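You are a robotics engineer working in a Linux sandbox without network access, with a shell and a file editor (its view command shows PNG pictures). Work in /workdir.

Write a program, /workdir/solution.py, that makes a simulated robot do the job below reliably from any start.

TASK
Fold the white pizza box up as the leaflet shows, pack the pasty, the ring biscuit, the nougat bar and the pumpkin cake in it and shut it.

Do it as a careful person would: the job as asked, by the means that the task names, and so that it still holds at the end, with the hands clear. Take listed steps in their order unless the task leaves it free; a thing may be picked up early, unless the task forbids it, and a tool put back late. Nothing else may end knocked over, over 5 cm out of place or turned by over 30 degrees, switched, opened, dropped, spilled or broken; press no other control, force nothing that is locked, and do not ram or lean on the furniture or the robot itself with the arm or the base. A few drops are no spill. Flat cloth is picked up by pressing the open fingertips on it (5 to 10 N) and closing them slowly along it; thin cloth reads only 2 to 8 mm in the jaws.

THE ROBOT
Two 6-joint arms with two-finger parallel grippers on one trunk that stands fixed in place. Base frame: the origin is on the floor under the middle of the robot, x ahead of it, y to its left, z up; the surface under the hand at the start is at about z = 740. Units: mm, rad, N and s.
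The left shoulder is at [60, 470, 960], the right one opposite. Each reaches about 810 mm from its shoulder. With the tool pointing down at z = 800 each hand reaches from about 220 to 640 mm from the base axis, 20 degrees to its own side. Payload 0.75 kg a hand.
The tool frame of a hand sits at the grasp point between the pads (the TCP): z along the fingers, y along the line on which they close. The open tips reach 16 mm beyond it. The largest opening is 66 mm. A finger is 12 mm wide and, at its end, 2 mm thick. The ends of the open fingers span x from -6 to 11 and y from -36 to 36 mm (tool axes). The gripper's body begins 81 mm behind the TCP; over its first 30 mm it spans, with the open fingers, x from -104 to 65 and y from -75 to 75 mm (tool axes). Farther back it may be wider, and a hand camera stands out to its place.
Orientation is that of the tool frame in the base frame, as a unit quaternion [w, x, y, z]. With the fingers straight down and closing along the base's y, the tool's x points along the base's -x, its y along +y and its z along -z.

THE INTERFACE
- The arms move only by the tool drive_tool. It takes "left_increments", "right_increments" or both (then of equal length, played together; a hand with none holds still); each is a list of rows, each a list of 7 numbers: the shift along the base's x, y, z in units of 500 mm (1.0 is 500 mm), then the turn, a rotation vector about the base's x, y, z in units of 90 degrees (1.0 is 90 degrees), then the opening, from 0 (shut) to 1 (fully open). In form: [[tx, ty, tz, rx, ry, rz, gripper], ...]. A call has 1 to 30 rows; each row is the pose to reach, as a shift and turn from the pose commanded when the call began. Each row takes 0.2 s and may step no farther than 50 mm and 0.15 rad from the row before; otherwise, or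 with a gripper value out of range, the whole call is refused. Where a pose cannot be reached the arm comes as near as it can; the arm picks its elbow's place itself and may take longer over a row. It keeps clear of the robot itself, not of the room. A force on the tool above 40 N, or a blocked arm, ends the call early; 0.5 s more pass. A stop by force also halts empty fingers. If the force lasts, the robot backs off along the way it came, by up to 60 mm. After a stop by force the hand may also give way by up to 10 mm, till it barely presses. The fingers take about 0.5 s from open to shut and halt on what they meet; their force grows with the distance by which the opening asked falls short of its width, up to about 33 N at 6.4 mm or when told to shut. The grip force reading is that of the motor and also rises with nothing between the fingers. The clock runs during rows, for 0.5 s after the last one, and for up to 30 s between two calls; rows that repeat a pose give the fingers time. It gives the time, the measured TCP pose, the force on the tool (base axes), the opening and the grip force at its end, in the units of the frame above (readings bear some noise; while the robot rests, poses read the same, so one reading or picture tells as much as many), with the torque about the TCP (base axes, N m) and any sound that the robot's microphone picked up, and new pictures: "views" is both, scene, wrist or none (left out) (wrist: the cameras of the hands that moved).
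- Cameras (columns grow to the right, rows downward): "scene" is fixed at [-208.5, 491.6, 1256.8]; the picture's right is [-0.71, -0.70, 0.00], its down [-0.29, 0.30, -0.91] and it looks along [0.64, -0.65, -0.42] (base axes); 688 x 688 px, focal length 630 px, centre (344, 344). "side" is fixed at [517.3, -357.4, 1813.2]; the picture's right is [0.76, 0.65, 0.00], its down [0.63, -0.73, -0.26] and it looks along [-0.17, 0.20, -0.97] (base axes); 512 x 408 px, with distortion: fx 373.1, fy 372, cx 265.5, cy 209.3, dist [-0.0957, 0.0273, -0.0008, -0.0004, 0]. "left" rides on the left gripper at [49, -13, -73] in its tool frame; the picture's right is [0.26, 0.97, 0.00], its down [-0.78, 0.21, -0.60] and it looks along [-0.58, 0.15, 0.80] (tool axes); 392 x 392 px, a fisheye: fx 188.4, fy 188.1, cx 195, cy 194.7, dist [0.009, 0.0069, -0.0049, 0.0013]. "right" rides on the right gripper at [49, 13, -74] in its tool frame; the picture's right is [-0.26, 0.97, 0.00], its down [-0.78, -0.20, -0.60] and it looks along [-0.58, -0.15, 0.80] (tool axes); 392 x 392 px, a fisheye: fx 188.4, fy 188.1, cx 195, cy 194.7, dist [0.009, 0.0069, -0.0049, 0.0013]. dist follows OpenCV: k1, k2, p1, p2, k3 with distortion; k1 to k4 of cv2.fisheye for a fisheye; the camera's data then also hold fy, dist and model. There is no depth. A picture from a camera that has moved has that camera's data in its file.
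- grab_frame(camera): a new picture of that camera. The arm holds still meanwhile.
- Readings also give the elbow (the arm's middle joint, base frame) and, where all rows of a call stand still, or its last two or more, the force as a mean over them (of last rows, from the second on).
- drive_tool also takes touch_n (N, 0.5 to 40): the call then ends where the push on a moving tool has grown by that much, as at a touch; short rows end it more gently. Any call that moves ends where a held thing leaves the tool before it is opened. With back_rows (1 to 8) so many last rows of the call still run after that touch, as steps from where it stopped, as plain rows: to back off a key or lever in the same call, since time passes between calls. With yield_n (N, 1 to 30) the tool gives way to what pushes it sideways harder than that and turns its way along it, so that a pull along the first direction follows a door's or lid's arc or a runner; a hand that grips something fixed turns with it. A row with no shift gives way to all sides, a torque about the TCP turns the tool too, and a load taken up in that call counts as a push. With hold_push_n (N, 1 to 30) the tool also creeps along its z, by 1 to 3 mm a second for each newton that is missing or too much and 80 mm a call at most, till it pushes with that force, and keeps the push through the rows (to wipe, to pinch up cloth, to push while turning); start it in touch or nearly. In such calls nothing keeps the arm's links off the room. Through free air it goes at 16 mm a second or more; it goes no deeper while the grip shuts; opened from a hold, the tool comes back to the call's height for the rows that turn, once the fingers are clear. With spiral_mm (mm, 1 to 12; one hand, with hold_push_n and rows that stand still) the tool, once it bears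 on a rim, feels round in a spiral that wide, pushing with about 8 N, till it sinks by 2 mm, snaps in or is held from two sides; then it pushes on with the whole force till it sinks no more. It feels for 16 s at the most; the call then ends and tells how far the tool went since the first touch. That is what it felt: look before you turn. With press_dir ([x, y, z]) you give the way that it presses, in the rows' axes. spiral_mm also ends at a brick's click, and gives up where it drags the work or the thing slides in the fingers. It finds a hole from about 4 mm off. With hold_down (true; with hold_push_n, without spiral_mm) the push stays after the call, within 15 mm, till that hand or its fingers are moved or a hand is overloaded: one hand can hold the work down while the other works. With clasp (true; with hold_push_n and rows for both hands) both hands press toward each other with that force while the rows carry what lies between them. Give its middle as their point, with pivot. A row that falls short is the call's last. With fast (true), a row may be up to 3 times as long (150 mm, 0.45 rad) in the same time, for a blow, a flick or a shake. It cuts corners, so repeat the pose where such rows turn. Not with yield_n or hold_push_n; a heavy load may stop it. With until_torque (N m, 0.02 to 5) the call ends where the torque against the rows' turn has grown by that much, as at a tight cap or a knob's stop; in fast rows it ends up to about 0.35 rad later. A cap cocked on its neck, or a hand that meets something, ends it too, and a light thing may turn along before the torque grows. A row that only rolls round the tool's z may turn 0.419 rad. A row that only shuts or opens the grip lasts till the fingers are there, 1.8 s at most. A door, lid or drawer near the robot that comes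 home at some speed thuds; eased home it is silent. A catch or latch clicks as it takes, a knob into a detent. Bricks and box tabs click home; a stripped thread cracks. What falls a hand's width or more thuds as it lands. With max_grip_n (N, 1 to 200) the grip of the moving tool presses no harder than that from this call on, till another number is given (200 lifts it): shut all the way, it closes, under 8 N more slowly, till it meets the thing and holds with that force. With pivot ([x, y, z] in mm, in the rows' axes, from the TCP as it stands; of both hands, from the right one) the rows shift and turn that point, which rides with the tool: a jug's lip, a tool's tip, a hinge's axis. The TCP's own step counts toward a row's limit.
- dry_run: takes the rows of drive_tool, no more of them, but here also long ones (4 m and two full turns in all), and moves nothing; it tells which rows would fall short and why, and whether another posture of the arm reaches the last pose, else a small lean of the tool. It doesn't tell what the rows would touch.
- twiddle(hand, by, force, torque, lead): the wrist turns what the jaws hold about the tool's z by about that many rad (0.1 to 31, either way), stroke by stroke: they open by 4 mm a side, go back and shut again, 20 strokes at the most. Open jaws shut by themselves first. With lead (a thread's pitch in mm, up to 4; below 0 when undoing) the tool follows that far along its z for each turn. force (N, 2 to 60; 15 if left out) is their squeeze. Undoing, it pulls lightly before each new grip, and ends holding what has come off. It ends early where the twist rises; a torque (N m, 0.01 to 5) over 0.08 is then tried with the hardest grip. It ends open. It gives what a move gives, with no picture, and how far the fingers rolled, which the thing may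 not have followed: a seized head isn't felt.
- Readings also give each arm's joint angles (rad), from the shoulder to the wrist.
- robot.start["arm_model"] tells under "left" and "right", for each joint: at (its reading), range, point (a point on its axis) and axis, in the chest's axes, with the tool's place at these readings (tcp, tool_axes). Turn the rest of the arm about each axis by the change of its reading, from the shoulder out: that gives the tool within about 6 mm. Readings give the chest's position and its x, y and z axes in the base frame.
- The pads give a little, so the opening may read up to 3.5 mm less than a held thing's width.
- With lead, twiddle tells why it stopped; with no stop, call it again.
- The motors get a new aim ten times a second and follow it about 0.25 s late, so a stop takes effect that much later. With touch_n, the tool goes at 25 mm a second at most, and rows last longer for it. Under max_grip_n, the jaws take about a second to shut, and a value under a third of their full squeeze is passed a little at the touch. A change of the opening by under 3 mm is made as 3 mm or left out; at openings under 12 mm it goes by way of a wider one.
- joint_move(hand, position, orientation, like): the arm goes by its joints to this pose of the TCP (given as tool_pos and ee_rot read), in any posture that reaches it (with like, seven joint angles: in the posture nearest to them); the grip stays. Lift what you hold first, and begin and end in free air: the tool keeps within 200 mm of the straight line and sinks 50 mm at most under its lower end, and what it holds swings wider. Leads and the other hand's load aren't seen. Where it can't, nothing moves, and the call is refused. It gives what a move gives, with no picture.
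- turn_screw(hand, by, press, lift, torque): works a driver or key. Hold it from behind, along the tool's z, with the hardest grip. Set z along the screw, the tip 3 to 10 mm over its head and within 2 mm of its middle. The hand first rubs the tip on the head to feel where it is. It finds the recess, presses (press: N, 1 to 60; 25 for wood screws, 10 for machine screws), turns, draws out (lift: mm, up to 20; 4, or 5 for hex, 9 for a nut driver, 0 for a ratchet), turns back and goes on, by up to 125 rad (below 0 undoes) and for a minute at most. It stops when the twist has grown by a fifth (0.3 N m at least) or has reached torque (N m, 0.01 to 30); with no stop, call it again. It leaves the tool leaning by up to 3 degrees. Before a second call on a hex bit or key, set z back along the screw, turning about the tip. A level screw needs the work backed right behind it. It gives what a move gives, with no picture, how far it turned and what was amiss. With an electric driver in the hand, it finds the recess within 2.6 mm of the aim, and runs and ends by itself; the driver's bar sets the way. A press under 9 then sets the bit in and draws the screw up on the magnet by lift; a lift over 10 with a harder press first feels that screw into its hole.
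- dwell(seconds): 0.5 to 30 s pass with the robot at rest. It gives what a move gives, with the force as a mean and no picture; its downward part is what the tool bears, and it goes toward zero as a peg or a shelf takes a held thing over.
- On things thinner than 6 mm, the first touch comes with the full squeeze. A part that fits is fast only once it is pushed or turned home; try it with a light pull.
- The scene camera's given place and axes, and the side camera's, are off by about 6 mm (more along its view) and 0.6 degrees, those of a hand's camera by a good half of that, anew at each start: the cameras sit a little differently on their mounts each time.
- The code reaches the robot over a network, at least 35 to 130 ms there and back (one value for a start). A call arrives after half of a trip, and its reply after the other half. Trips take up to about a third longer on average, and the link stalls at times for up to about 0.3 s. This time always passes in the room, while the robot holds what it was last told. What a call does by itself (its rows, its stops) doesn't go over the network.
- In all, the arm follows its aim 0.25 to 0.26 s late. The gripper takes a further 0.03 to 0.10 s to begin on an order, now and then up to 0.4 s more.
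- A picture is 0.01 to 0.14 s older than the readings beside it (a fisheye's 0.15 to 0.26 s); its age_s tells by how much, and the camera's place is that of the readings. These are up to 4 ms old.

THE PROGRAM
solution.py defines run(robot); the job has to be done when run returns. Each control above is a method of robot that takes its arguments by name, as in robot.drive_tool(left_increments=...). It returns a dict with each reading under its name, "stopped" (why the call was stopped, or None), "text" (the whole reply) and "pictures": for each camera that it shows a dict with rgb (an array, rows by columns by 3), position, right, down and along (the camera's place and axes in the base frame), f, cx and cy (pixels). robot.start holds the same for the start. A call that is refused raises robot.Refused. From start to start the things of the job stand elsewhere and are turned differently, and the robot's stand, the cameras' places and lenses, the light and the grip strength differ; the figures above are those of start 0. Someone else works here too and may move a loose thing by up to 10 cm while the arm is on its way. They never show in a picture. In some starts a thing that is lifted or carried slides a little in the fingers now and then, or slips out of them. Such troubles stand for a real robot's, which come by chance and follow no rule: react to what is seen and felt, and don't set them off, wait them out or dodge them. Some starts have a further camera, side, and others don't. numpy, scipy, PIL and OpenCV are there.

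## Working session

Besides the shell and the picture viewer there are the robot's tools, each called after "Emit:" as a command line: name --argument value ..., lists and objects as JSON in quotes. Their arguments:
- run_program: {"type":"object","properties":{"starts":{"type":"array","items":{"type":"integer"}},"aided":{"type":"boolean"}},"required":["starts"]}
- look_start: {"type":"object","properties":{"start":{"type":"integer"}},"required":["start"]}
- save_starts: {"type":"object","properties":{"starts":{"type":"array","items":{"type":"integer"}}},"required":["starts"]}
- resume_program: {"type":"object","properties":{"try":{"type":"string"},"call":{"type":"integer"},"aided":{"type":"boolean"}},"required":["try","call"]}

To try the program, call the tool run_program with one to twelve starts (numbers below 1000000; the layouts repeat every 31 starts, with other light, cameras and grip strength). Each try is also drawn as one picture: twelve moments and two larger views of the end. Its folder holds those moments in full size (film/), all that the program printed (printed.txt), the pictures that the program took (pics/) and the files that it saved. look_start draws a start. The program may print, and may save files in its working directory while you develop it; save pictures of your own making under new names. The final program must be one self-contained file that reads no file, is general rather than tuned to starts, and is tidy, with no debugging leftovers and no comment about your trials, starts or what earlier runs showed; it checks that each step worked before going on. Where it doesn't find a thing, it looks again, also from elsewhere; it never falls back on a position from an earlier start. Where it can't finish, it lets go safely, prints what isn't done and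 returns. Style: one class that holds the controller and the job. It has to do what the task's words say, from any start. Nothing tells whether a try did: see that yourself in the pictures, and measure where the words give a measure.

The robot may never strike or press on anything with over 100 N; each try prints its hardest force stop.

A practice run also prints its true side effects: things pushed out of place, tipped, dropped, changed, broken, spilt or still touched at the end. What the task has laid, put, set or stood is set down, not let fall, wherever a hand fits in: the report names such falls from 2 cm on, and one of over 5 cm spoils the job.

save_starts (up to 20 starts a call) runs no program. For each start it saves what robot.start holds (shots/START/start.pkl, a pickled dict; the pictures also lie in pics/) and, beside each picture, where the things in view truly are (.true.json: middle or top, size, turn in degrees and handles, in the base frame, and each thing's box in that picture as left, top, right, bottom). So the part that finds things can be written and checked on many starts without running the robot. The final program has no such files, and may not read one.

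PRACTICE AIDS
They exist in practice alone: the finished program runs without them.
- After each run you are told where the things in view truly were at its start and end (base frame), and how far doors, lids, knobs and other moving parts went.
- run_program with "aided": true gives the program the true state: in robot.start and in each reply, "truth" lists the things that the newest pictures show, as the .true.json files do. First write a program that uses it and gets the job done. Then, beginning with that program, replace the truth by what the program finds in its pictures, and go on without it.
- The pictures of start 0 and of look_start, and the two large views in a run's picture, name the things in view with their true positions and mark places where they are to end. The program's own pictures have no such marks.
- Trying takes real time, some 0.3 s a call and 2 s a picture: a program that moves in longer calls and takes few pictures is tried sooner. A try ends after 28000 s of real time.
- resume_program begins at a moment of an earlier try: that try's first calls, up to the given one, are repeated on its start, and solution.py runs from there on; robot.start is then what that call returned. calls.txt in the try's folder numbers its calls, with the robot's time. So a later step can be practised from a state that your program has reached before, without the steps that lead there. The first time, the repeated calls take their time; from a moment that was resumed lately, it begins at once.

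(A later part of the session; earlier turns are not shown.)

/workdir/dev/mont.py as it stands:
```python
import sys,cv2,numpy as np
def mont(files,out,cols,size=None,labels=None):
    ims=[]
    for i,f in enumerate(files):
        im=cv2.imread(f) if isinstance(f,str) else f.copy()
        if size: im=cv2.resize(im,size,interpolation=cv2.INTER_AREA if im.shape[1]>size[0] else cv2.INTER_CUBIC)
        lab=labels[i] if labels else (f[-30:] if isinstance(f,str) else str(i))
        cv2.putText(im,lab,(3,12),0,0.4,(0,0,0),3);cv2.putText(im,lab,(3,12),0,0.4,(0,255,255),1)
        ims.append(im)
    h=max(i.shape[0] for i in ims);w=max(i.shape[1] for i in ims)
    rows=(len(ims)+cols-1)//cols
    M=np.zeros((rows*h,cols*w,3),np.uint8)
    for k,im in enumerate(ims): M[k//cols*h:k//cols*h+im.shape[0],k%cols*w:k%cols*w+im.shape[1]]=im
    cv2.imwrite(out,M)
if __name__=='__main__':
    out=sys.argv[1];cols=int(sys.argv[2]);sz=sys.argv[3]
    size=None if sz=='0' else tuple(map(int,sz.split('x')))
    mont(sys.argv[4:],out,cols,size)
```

View /workdir/dev/l1.png

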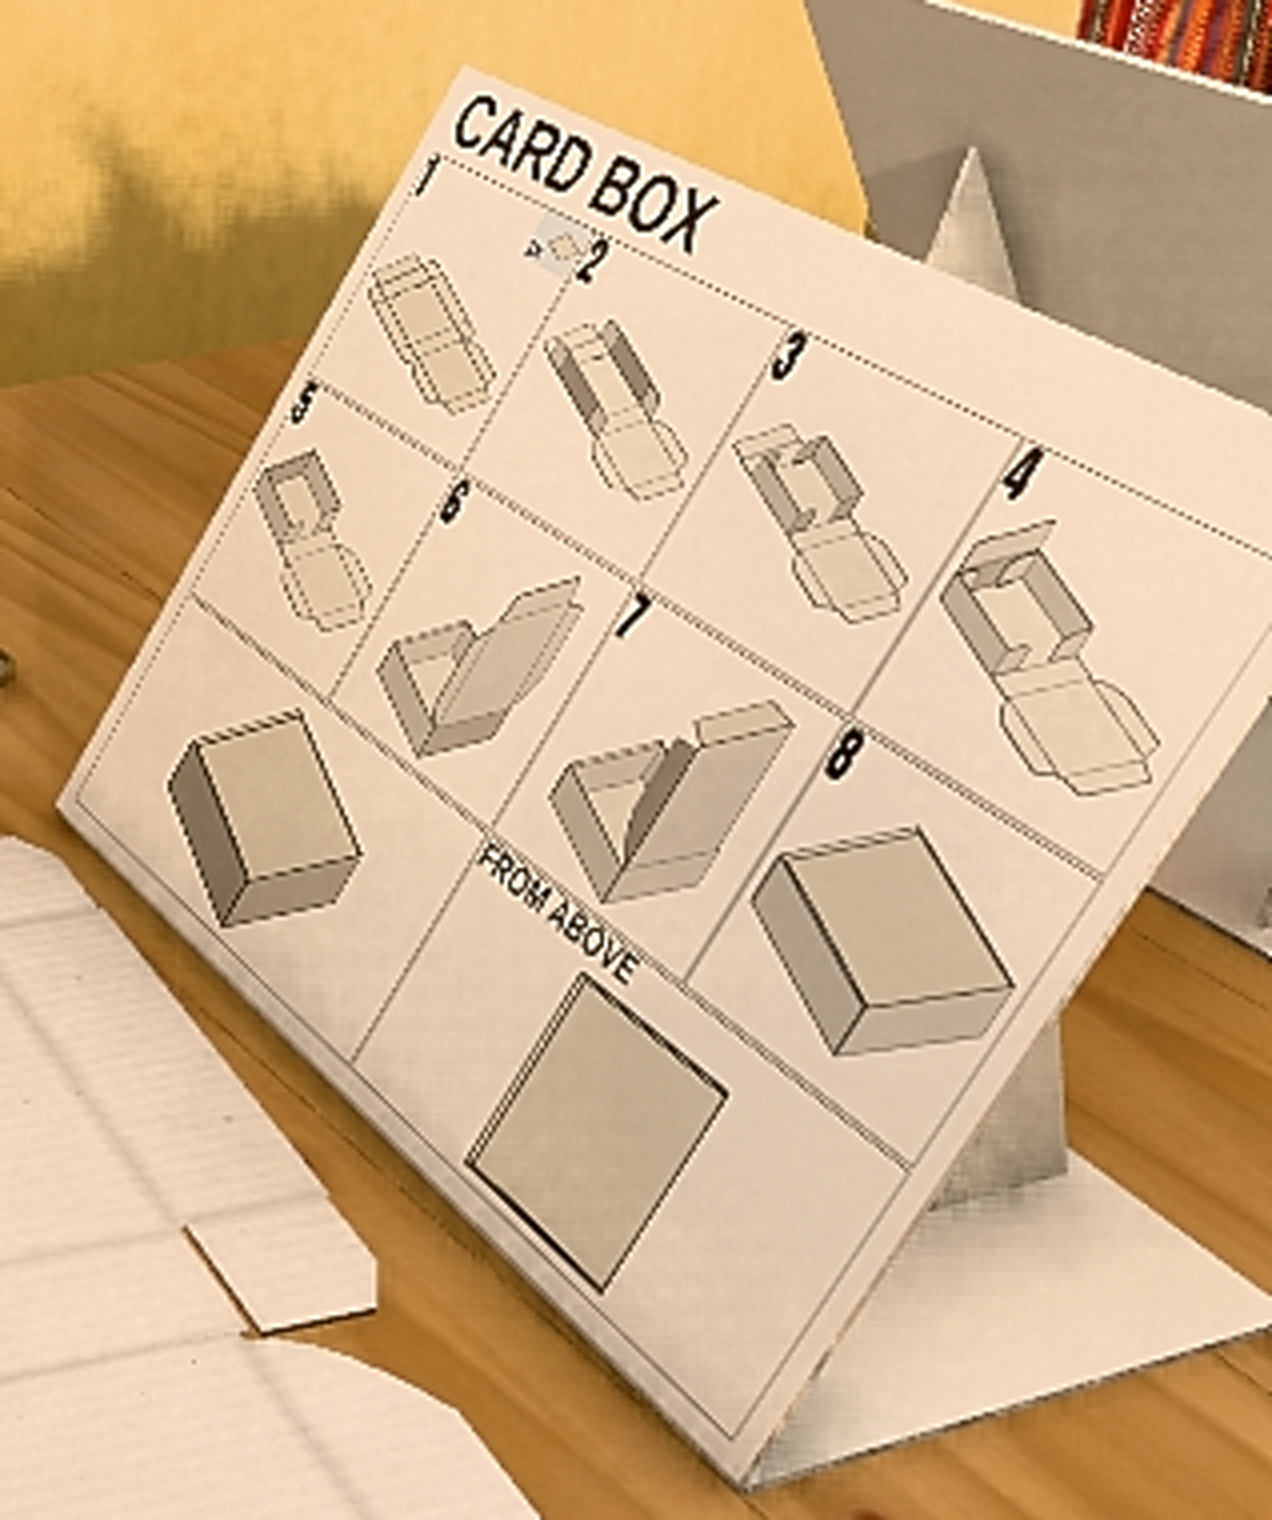

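View /workdir/dev/m2.png

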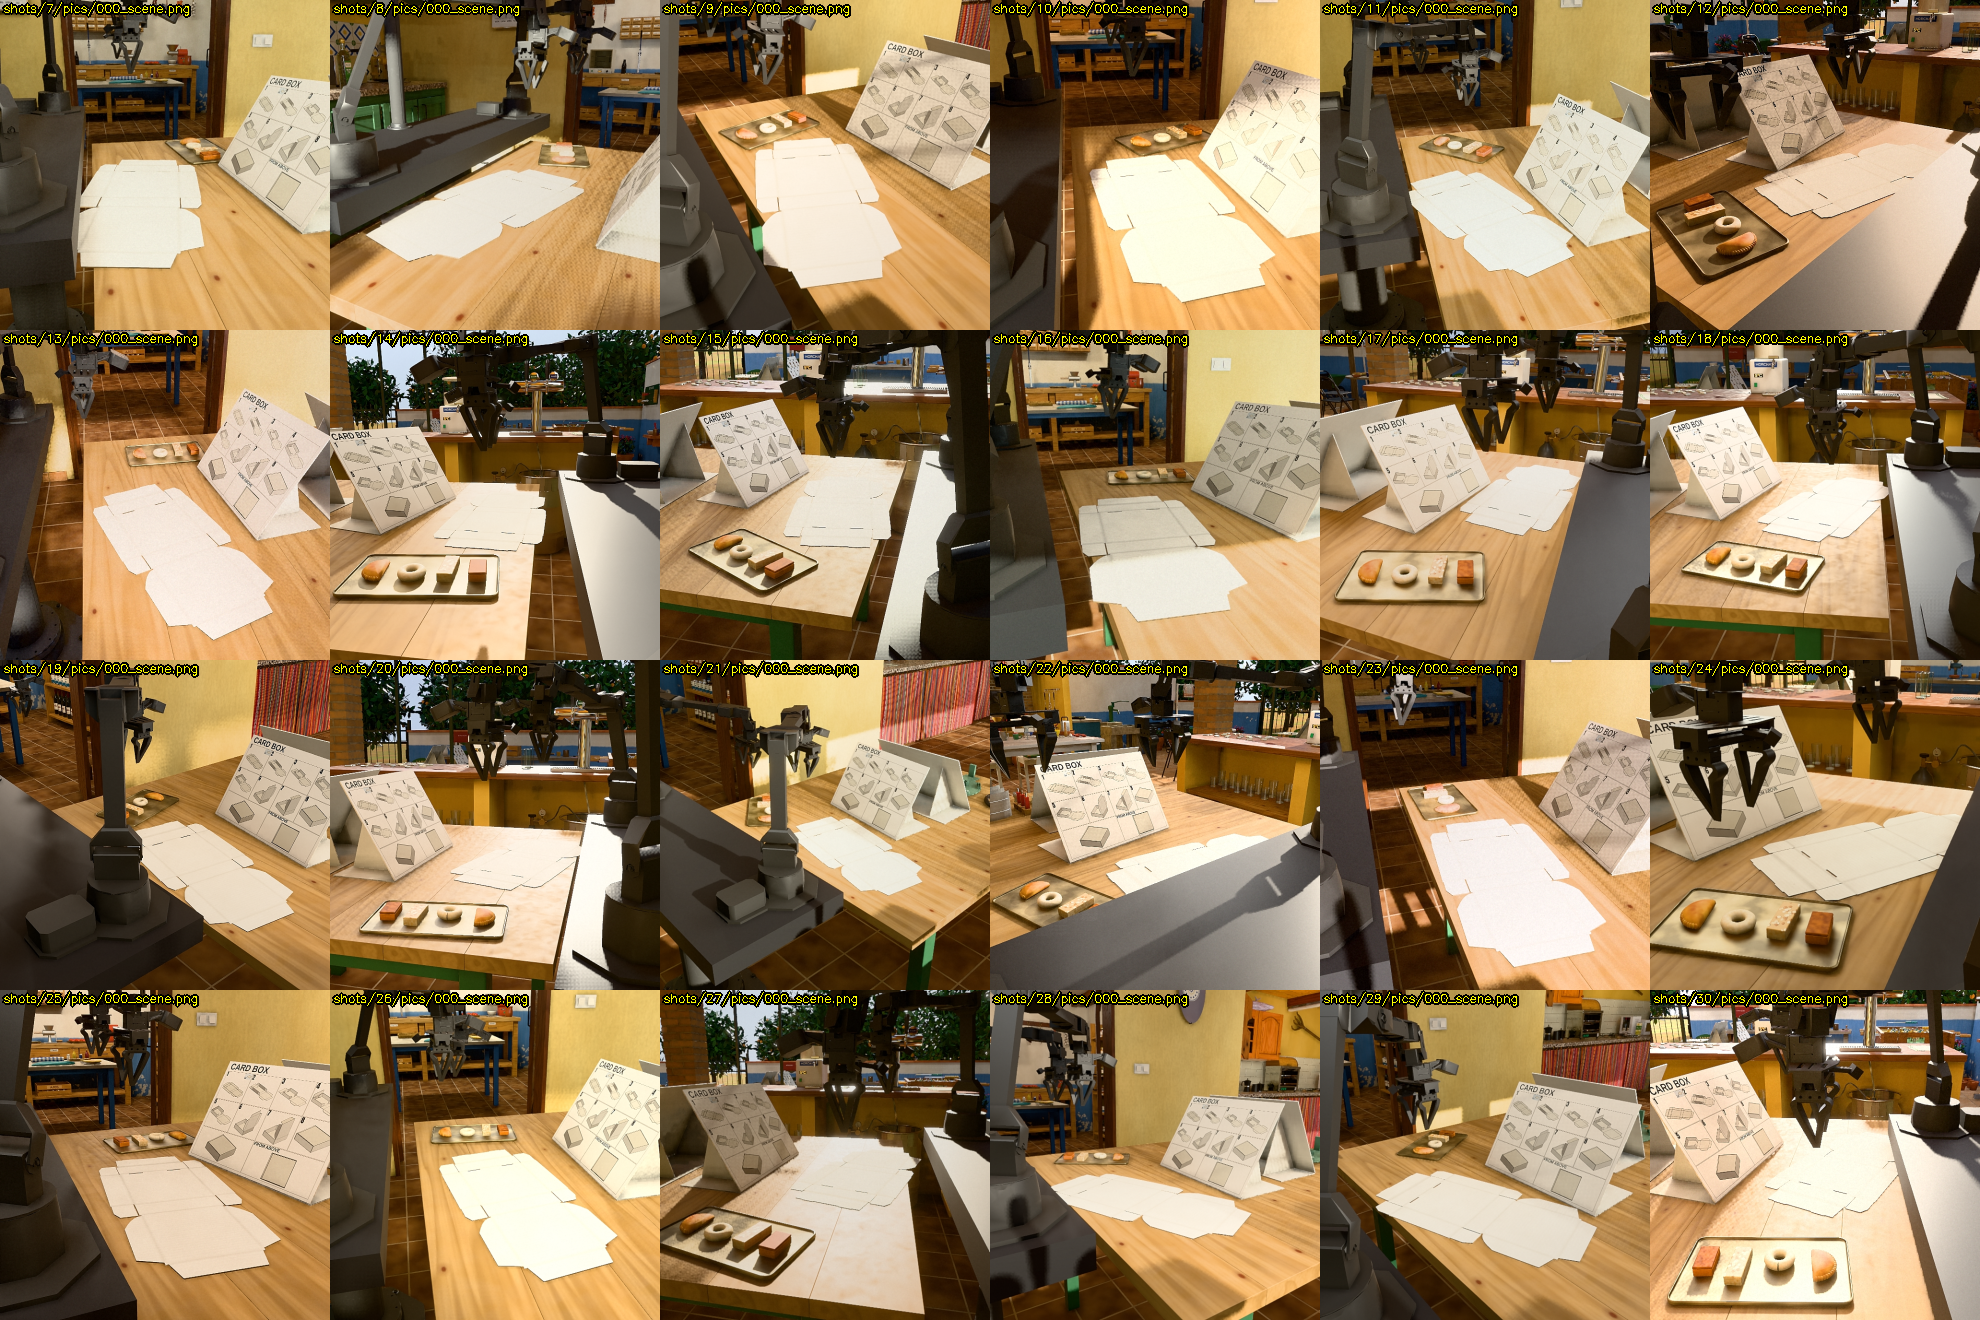

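```bash
cd /workdir; cat > solution.py <<'E'
import numpy as np, os, sys, json, time
from scipy.spatial.transform import Rotation as Rot
def q2R(q): return Rot.from_quat([q[1],q[2],q[3],q[0]]).as_matrix()
def R2q(R):
    q=Rot.from_matrix(R).as_quat(); return [q[3],q[0],q[1],q[2]]
DOWN=np.diag([-1.,1,-1])
def run(robot):
    print(os.getcwd(), os.listdir('.'), sys.version, os.path.exists('/workdir/dev'))
    print([a for a in dir(robot) if not a.startswith('_')])
    s=robot.start
    print(s.keys())
    for t in s['truth']: print(t)
    cmd={h:(np.array(s[h+'_tool_pos']),q2R(s[h+'_ee_rot'])) for h in('left','right')}
    def mv(h,p,R,g=1,views='none',**k):
        p0,R0=cmd[h]; p=np.array(p,float)
        rv=Rot.from_matrix(R@R0.T).as_rotvec()
        n=int(max(np.linalg.norm(p-p0)/30,np.linalg.norm(rv)/0.12))+1
        rows=[list((p-p0)*i/n/500)+list(rv*i/n/(np.pi/2))+[g] for i in range(1,n+1)]
        t=time.time()
        r=robot.drive_tool(**{h+'_increments':rows},views=views,**k)
        cmd[h]=(p,R)
        print(h,p,r['stopped'],r[h+'_tool_pos'],np.round(np.degrees(Rot.from_matrix(q2R(r[h+'_ee_rot'])@R.T).as_rotvec()),2),r[h+'_force'],r['t'],round(time.time()-t,2))
        return r
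    r=mv('right',[400,-200,960],DOWN,views='both')
    print(r['text'])
    print(r.keys())
    for y in (-150,-230,-310,-390):
        r=mv('right',[530,y,900],Rot.from_euler('y',-20,degrees=True).as_matrix()@DOWN,views='wrist')
    r=mv('right',[400,-450,900],DOWN,views='wrist')
    r=mv('right',[380,-320,850],DOWN,views='wrist')
    r=mv('right',[380,-200,850],DOWN,views='wrist')
    r=mv('right',[380,-80,850],DOWN,views='wrist')
    r=mv('right',[380,-200,850],DOWN,g=0,views='wrist')
    r=mv('right',[380,-560,1000],DOWN,g=0,views='both')
    print(r['text'])
    for t in r['truth']: print(t)
    r=robot.grab_frame(camera='side')
    print(r.keys())
    for t in r['truth']: print(t)
    r=robot.dry_run(right_increments=[[0,0,-0.1,0,0,0,1],[0.9,0,-0.1,0,0,0,1]])
    print(r)
E
```

```text
(no output)
```

Emit:
run_program --starts '[1]' --aided true

```text
start 1: the program ran to its end; ended at 18 s after 13 calls; force stops 0; side effects: none; picture: runs/003_start1/film.png
truly, at the start (base frame, mm): white pizza box middle [369.0, -197.0, 741.0], turned 172.0 degrees; pasty middle [497.0, 80.0, 754.0], turned -160.0 degrees; white pizza box inside top [369.0, -199.0, 742.0], turned 172.0 degrees; ring biscuit middle [487.0, 157.0, 753.0], turned -164.0 degrees; nougat bar middle [452.0, 218.0, 753.0], turned -167.0 degrees; pumpkin cake middle [446.0, 276.0, 754.0], turned -162.0 degrees; white pizza box front wall middle [385.0, -77.0, 741.0], turned to -0.0 degrees (shut 90.0, open 0.0); white pizza box wall top middle [389.0, -49.0, 741.0], turned to -0.0 degrees (shut 90.0, open 0.0); white pizza box right front ear middle [270.0, -61.0, 741.0], turned to -0.0 degrees (shut 90.0, open 0.0); white pizza box inner wall middle [393.0, -22.0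, 741.0], turned to 0.0 degrees (shut 90.0, open 0.0); baking sheet middle [470.0, 175.0, 744.0], turned -164.0 degrees; white pizza box right side middle [253.0, -181.0, 741.0], turned to 0.0 degrees (shut 90.0, open 0.0); white pizza box left front ear middle [501.0, -92.0, 741.0], turned to -0.0 degrees (shut 90.0, open 0.0); white pizza box left side middle [484.0, -213.0, 741.0], turned to 0.0 degrees (shut 90.0, open 0.0); white pizza box back wall middle [352.0, -317.0, 741.0], turned to -0.0 degrees (shut 90.0, open 0.0); white pizza box right back ear middle [237.0, -301.0, 741.0], turned to 0.0 degrees (shut 90.0, open 0.0)
truly, at the end (base frame, mm): white pizza box middle [369.0, -197.0, 741.0], turned 172.0 degrees; pasty middle [497.0, 80.0, 754.0], turned -160.0 degrees; white pizza box inside top [369.0, -199.0, 742.0], turned 172.0 degrees; ring biscuit middle [487.0, 157.0, 753.0], turned -164.0 degrees; nougat bar middle [452.0, 218.0, 753.0], turned -167.0 degrees; pumpkin cake middle [446.0, 276.0, 754.0], turned -162.0 degrees; white pizza box lid flap middle [322.0, -544.0, 741.0], turned to 0.0 degrees (shut 90.0, open 0.0); white pizza box left lid wing middle [443.0, -451.0, 741.0], turned to 0.0 degrees (shut 90.0, open 0.0); white pizza box lid middle [337.0, -432.0, 741.0], turned to 0.0 degrees (shut 90.0, open 0.0); baking sheet middle [470.0, 175.0, 744.0], turned -164.0 degrees; white pizza box inner wall middle [393.0, -22.0, 741.0], turned to 0.0 degrees (shut 90.0, open 0.0); white pizza box wall top middle [389.0, -49.0, 741.0], turned to -0.0 degrees (shut 90.0, open 0.0); white pizza box right front ear middle [270.0, -61.0, 741.0], turned to -0.0 degrees (shut 90.0, open 0.0); white pizza box right lid wing middle [230.0, -422.0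, 741.0], turned to 0.0 degrees (shut 90.0, open 0.0); white pizza box front wall middle [385.0, -77.0, 741.0], turned to -0.0 degrees (shut 90.0, open 0.0); white pizza box back wall middle [352.0, -317.0, 741.0], turned to -0.0 degrees (shut 90.0, open 0.0)
truly, parts that move: white pizza box front wall turns from 90 (shut) to 0 (open) degrees: -0 at the start, -0 to -0 on the way, -0 at the end; white pizza box wall top turns from 90 (shut) to 0 (open) degrees: -0 at the start, -0 to -0 on the way, -0 at the end; white pizza box right front ear turns from 90 (shut) to 0 (open) degrees: -0 at the start, -0 to -0 on the way, -0 at the end; white pizza box inner wall turns from 90 (shut) to 0 (open) degrees: 0 at the start, 0 to 0 on the way, 0 at the end; white pizza box right side turns from 90 (shut) to 0 (open) degrees: 0 at the start, 0 to 0 on the way, 0 at the end; white pizza box left front ear turns from 90 (shut) to 0 (open) degrees: -0 at the start, -0 to -0 on the way, -0 at the end; white pizza box left side turns from 90 (shut) to 0 (open) degrees: 0 at the start, 0 to 0 on the way, 0 at the end; white pizza box back wall turns from 90 (shut) to 0 (open) degrees: -0 at the start, -0 to -0 on the way, -0 at the end
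yaw': 172.0}, {'name': 'ring biscuit', 'centre': [487.0, 157.0, 753.0], 'size': [55.0, 55.0, 18.0], 'yaw': -164.0, 'tilt': 0, 'foot_top_z': [744.0, 762.0]}, {'name': 'nougat bar', 'centre': [452.0, 218.0, 753.0], 'size': [80.0, 30.0, 18.0], 'yaw': -167.0, 'tilt': 0, 'foot_top_z': [744.0, 762.0]}, {'name': 'pumpkin cake', 'centre': [446.0, 276.0, 754.0], 'size': [60.0, 34.0, 20.0], 'yaw': -162.0, 'tilt': 0, 'foot_top_z': [744.0, 764.0]}, {'name': 'white pizza box lid flap', 'centre': [322.0, -544.0, 741.0], 'handles': [[320.0, -557.0, 741.0]], 'moves': 'turns', 'axis': [-0.99, 0.14, 0.0], 'pivot': [324.0, -523.0, 741.0], 'now': 0.0, 'shut_open': [90.0, 0.0]}, {'name': 'white pizza box left lid wing', 'centre': [443.0, -451.0, 741.0], 'handles': [[456.0, -464.0, 741.0]], 'moves': 'turns', 'axis': [-0.14, -0.99, 0.0], 'pivot': [423.0, -444.0, 741.0], 'now': 0.0, 'shut_open': [90.0, 0.0]}, {'name': 'white pizza box lid', 'centre': [337.0, -432.0, 741.0], 'moves': 'turns', 'axis': [-0.99, 0.14, 0.0], 'pivot': [349.0, -342.0, 741.0], 'now': 0.0, 'shut_open': [90.0, 0.0]}, {'name': 'baking sheet', 'centre': [470.0, 175.0, 744.0], 'size': [170.0, 290.0, 8.0], 'yaw': -164.0, 'tilt': 0, 'foot_top_z': [740.0, 748.0]}, {'name': 'white pizza box inner wall', 'centre': [393.0, -22.0, 741.0], 'handles': [[395.0, -5.0, 741.0]], 'moves': 'turns', 'axis': [0.99, -0.14, 0.0], 'pivot': [389.0, -47.0, 741.0], 'now': 0.0, 'shut_open': [90.0, 0.0]}, {'name': 'white pizza box wall top', 'centre': [389.0, -49.0, 741.0], 'moves': 'turns', 'axis': [0.99, -0.14, 0.0], 'pivot': [389.0, -52.0, 741.0], 'now': -0.0, 'shut_open': [90.0, 0.0]}, {'name': 'white pizza box right front ear', 'centre': [270.0, -61.0, 741.0], 'handles': [[277.0, -39.0, 741.0]], 'moves': 'turns', 'axis': [0.99, -0.14, 0.0], 'pivot':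 [265.0, -89.0, 741.0], 'now': -0.0, 'shut_open': [90.0, 0.0]}, {'name': 'white pizza box right lid wing', 'centre': [230.0, -422.0, 741.0], 'handles': [[214.0, -431.0, 741.0]], 'moves': 'turns', 'axis': [0.14, 0.99, 0.0], 'pivot': [250.0, -421.0, 741.0], 'now': 0.0, 'shut_open': [90.0, 0.0]}, {'name': 'white pizza box front wall', 'centre': [385.0, -77.0, 741.0], 'moves': 'turns', 'axis': [0.99, -0.14, 0.0], 'pivot': [382.0, -102.0, 741.0], 'now': -0.0, 'shut_open': [90.0, 0.0]}, {'name': 'white pizza box back wall', 'centre': [352.0, -317.0, 741.0], 'moves': 'turns', 'axis': [-0.99, 0.14, 0.0], 'pivot': [356.0, -292.0, 741.0], 'now': -0.0, 'shut_open': [90.0, 0.0]}], 'pictures': {}}
```

```bash
cd /workdir; ls runs/003_start1 runs/003_start1/*/; cut -c1-600 runs/003_start1/printed.txt | grep -v "^{'name" | head -70; cat runs/003_start1/calls.txt | cut -c1-200
```

```text
runs/003_start1:
calls.txt
film
film.png
pics
printed.txt
solution.py

runs/003_start1/film/:
00_0s.png
01_0s.png
02_2s.png
03_2s.png
04_7s.png
05_7s.png
06_13s.png
07_13s.png
08_18s.png
09_18s.png
10_18s.png
11_18s.png

runs/003_start1/pics/:
000_left.json
000_left.png
000_right.json
000_right.png
000_scene.json
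000_scene.png
000_side.json
000_side.png
001_right.json
001_right.png
001_scene.json
001_scene.png
002_right.json
002_right.png
003_right.json
003_right.png
004_right.json
004_right.png
005_right.json
005_right.png
007_right.json
007_right.png
008_right.json
008_right.png
009_right.json
009_right.png
010_right.json
010_right.png
012_right.json
012_right.png
013_right.json
013_right.png
013_scene.json
013_scene.png
014_side.json
014_side.png
/workdir/runs/003_start1 ['.link', 'solution.py', 'printed.txt', 'pics'] 3.13.15 (main, Aug  5 2026, 12:25:43) [GCC 15.3.0] True
['Refused', 'start']
dict_keys(['stopped', 'text', 't', 'left_tool_pos', 'left_ee_rot', 'left_force', 'left_wrist_torque', 'left_finger_gap', 'left_grip_force', 'left_joint angles', 'left_elbow', 'right_tool_pos', 'right_ee_rot', 'right_force', 'right_wrist_torque', 'right_finger_gap', 'right_grip_force', 'right_joint angles', 'right_elbow', 'chest position', 'chest axes', 'truth', 'pictures', 'arm_model'])
right [ 400. -200.  960.] None [396.9, -198.5, 954.9] [-0.57  0.92 -0.11] [4.7, 4.2, 0.7] 1.6 2.38
t: 1.6
left_tool_pos: [325.3, 139.7, 994.2]
left_ee_rot: [-0.004, 0.0, 1.0, 0.004]
left_force: [-0.5, 1.5, -1.4]
left_wrist_torque: [-0.03, -0.07, 0.01]
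left_finger_gap: 65.9
left_grip_force: 0.0
left_joint angles: [0.894, 0.241, 0.0, 1.475, 0.002, 1.438, 0.892]
left_elbow: [141.0, 368.9, 1237.0]
right_tool_pos: [396.9, -198.5, 954.9]
right_ee_rot: [-0.008, 0.001, 1.0, -0.005]
right_force: [4.7, 4.2, 0.7]
right_wrist_torque: [-0.1, 0.08, -0.02]
right_finger_gap: 65.9
right_grip_force: 0.0
right_joint angles: [0.677, 0.3, 0.0, 1.52, 0.003, 1.34, 0.677]
right_elbow: [174.1, -379.0, 1229.1]
right joints allow a turn about the tool's z of: [2.269, -3.665]
chest position: [0.1, -0.0, 960.1]
chest axes: [[1.0, 0.0, 0.0], [0.0, 1.0, 0.0], [0.0, 0.0, 1.0]]
dict_keys(['stopped', 'text', 't', 'left_tool_pos', 'left_ee_rot', 'left_force', 'left_wrist_torque', 'left_finger_gap', 'left_grip_force', 'left_joint angles', 'left_elbow', 'right_tool_pos', 'right_ee_rot', 'right_force', 'right_wrist_torque', 'right_finger_gap', 'right_grip_force', 'right_joint angles', 'right_elbow', "right joints allow a turn about the tool's z of", 'chest position', 'chest axes', 'truth', 'pictures'])
right [ 530. -150.  900.] None [525.4, -151.5, 901.6] [0.24 0.55 0.62] [-5.7, -3.6, -0.7] 3.4 1.85
right [ 530. -230.  900.] None [528.0, -231.1, 886.7] [-0.42  1.36  0.39] [6.2, 3.5, -0.9] 4.5 1.44
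right [ 530. -310.  900.] None [528.4, -309.7, 889.8] [-0.17  1.58  0.32] [6.2, 2.3, -1.6] 5.7 1.27
right [ 530. -390.  900.] None [526.3, -388.2, 891.8] [0.17 1.7  0.38] [6.0, 1.8, -1.1] 6.9 1.29
right [ 400. -450.  900.] None [402.2, -449.6, 899.8] [0.8  0.34 0.11] [4.7, 0.5, -2.6] 8.4 1.71
right [ 380. -320.  850.] None [376.9, -323.9, 855.7] [ 0.69  0.46 -0.23] [-3.7, -1.6, 0.7] 10.0 1.48
right [ 380. -200.  850.] None [376.3, -205.5, 855.9] [ 0.69 -0.11 -0.23] [-3.8, -3.1, -0.6] 11.6 1.55
right [380. -80. 850.] None [378.5, -85.0, 853.4] [ 0.46  0.   -0.11] [-3.6, -4.9, 0.8] 13.1 1.65
right [ 380. -200.  850.] None [375.4, -200.8, 843.5] [-0.46  0.92 -0.23] [3.6, 4.2, -0.8] 14.7 1.76
right [ 380. -560. 1000.] None [377.8, -557.6, 1001.4] [ 1.26  0.46 -0.11] [-2.6, 0.4, -2.9] 18.1 3.27
t: 18.1
left_tool_pos: [325.2, 139.3, 994.5]
left_ee_rot: [-0.004, 0.001, 1.0, 0.004]
left_force: [-1.0, 1.3, 0.0]
left_wrist_torque: [-0.03, -0.02, 0.0]
left_finger_gap: 65.9
left_grip_force: 0.0
left_joint angles: [0.895, 0.241, 0.0, 1.473, 0.002, 1.438, 0.892]
left_elbow: [141.0, 368.9, 1237.0]
right_tool_pos: [377.8, -557.6, 1001.4]
right_ee_rot: [-0.004, 0.001, 1.0, 0.011]
right_force: [-2.6, 0.4, -2.9]
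right_wrist_torque: [-0.07, -0.16, 0.01]
right_finger_gap: 0.0
right_grip_force: 21.4
right_joint angles: [-0.279, -0.068, 0.0, 1.847, 0.017, 1.375, -0.283]
right_elbow: [98.0, -481.0, 1263.0]
right joints allow a turn about the tool's z of: [3.316, -2.618]
chest position: [0.1, -0.0, 960.1]
chest axes: [[1.0, 0.0, 0.0], [0.0, 1.0, 0.0], [0.0, 0.0, 1.0]]
dict_keys(['stopped', 'text', 'taken', 'truth', 'pictures'])
{'stopped': None, 'text': 'right hand would fall short: row 2 (row 2: the arm is stretched; short by 203.0 mm and 0.0 rad; no clear posture reaches the last pose from here)', 'right hand would fall short': 'row 2 (row 2: the arm is stretched; short by 203.0 mm and 0.0 rad; no clear posture reaches the last pose from here)', 'truth': [{'name': 'white pizza box', 'centre': [369.0, -197.0, 741.0], 'size': [182.0, 191.0, 2.0], 'yaw': 172.0, 'tilt': 0, 'foot_top_z': [740.0, 742.0]}, {'name': 'pasty', 'centre': [497.0, 80.0, 754.0], 'size': [76.0, 40.0, 20.0], 'yaw': -160.0, 'tilt': 0, 'foot_top_z':
1 1.6 s drive_tool
2 3.4 s drive_tool
3 4.5 s drive_tool
4 5.7 s drive_tool
5 6.9 s drive_tool
6 8.4 s drive_tool
7 10.0 s drive_tool
8 11.6 s drive_tool
9 13.1 s drive_tool
10 14.7 s drive_tool
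11 18.1 s drive_tool
12 18.1 s grab_frame
13 18.4 s dry_run
```

View /workdir/runs/003_start1/film.png

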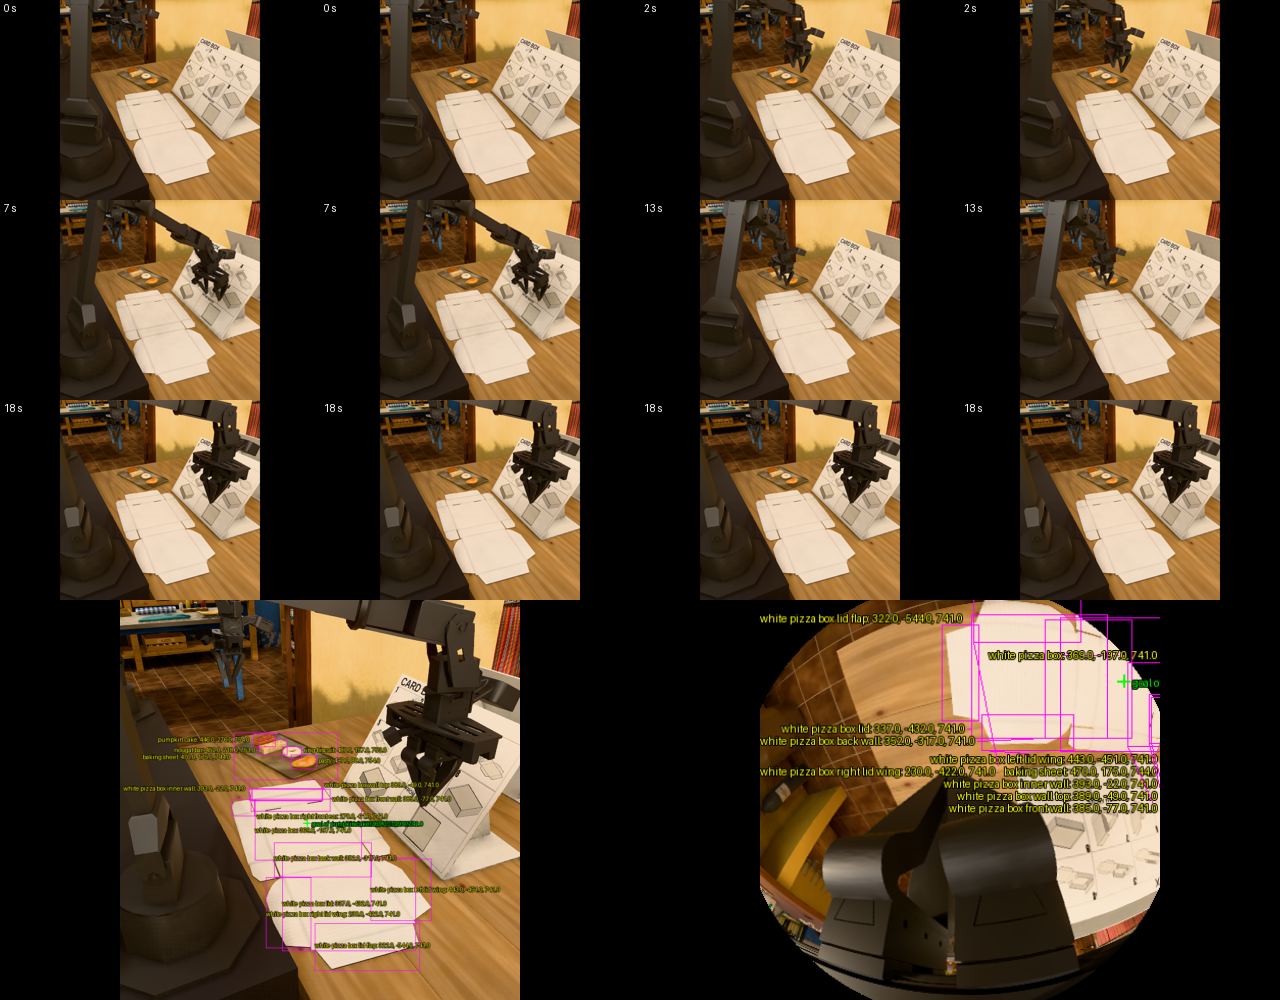

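```bash
cd /workdir; python3 - <<'E'
import cv2,sys; sys.path.insert(0,'dev')
from mont import mont
P='runs/003_start1/pics/'
mont([cv2.rotate(cv2.imread(P+f'{i:03d}_right.png'),cv2.ROTATE_180) for i in (2,3,4,5)],'dev/m1.png',2,(784,784))
mont([cv2.imread(P+f'{i:03d}_right.png') for i in (7,8,9,10,12)]+[P+'014_side.png'],'dev/m2.png',3,(588,588))
E
```

```text
(no output)
```

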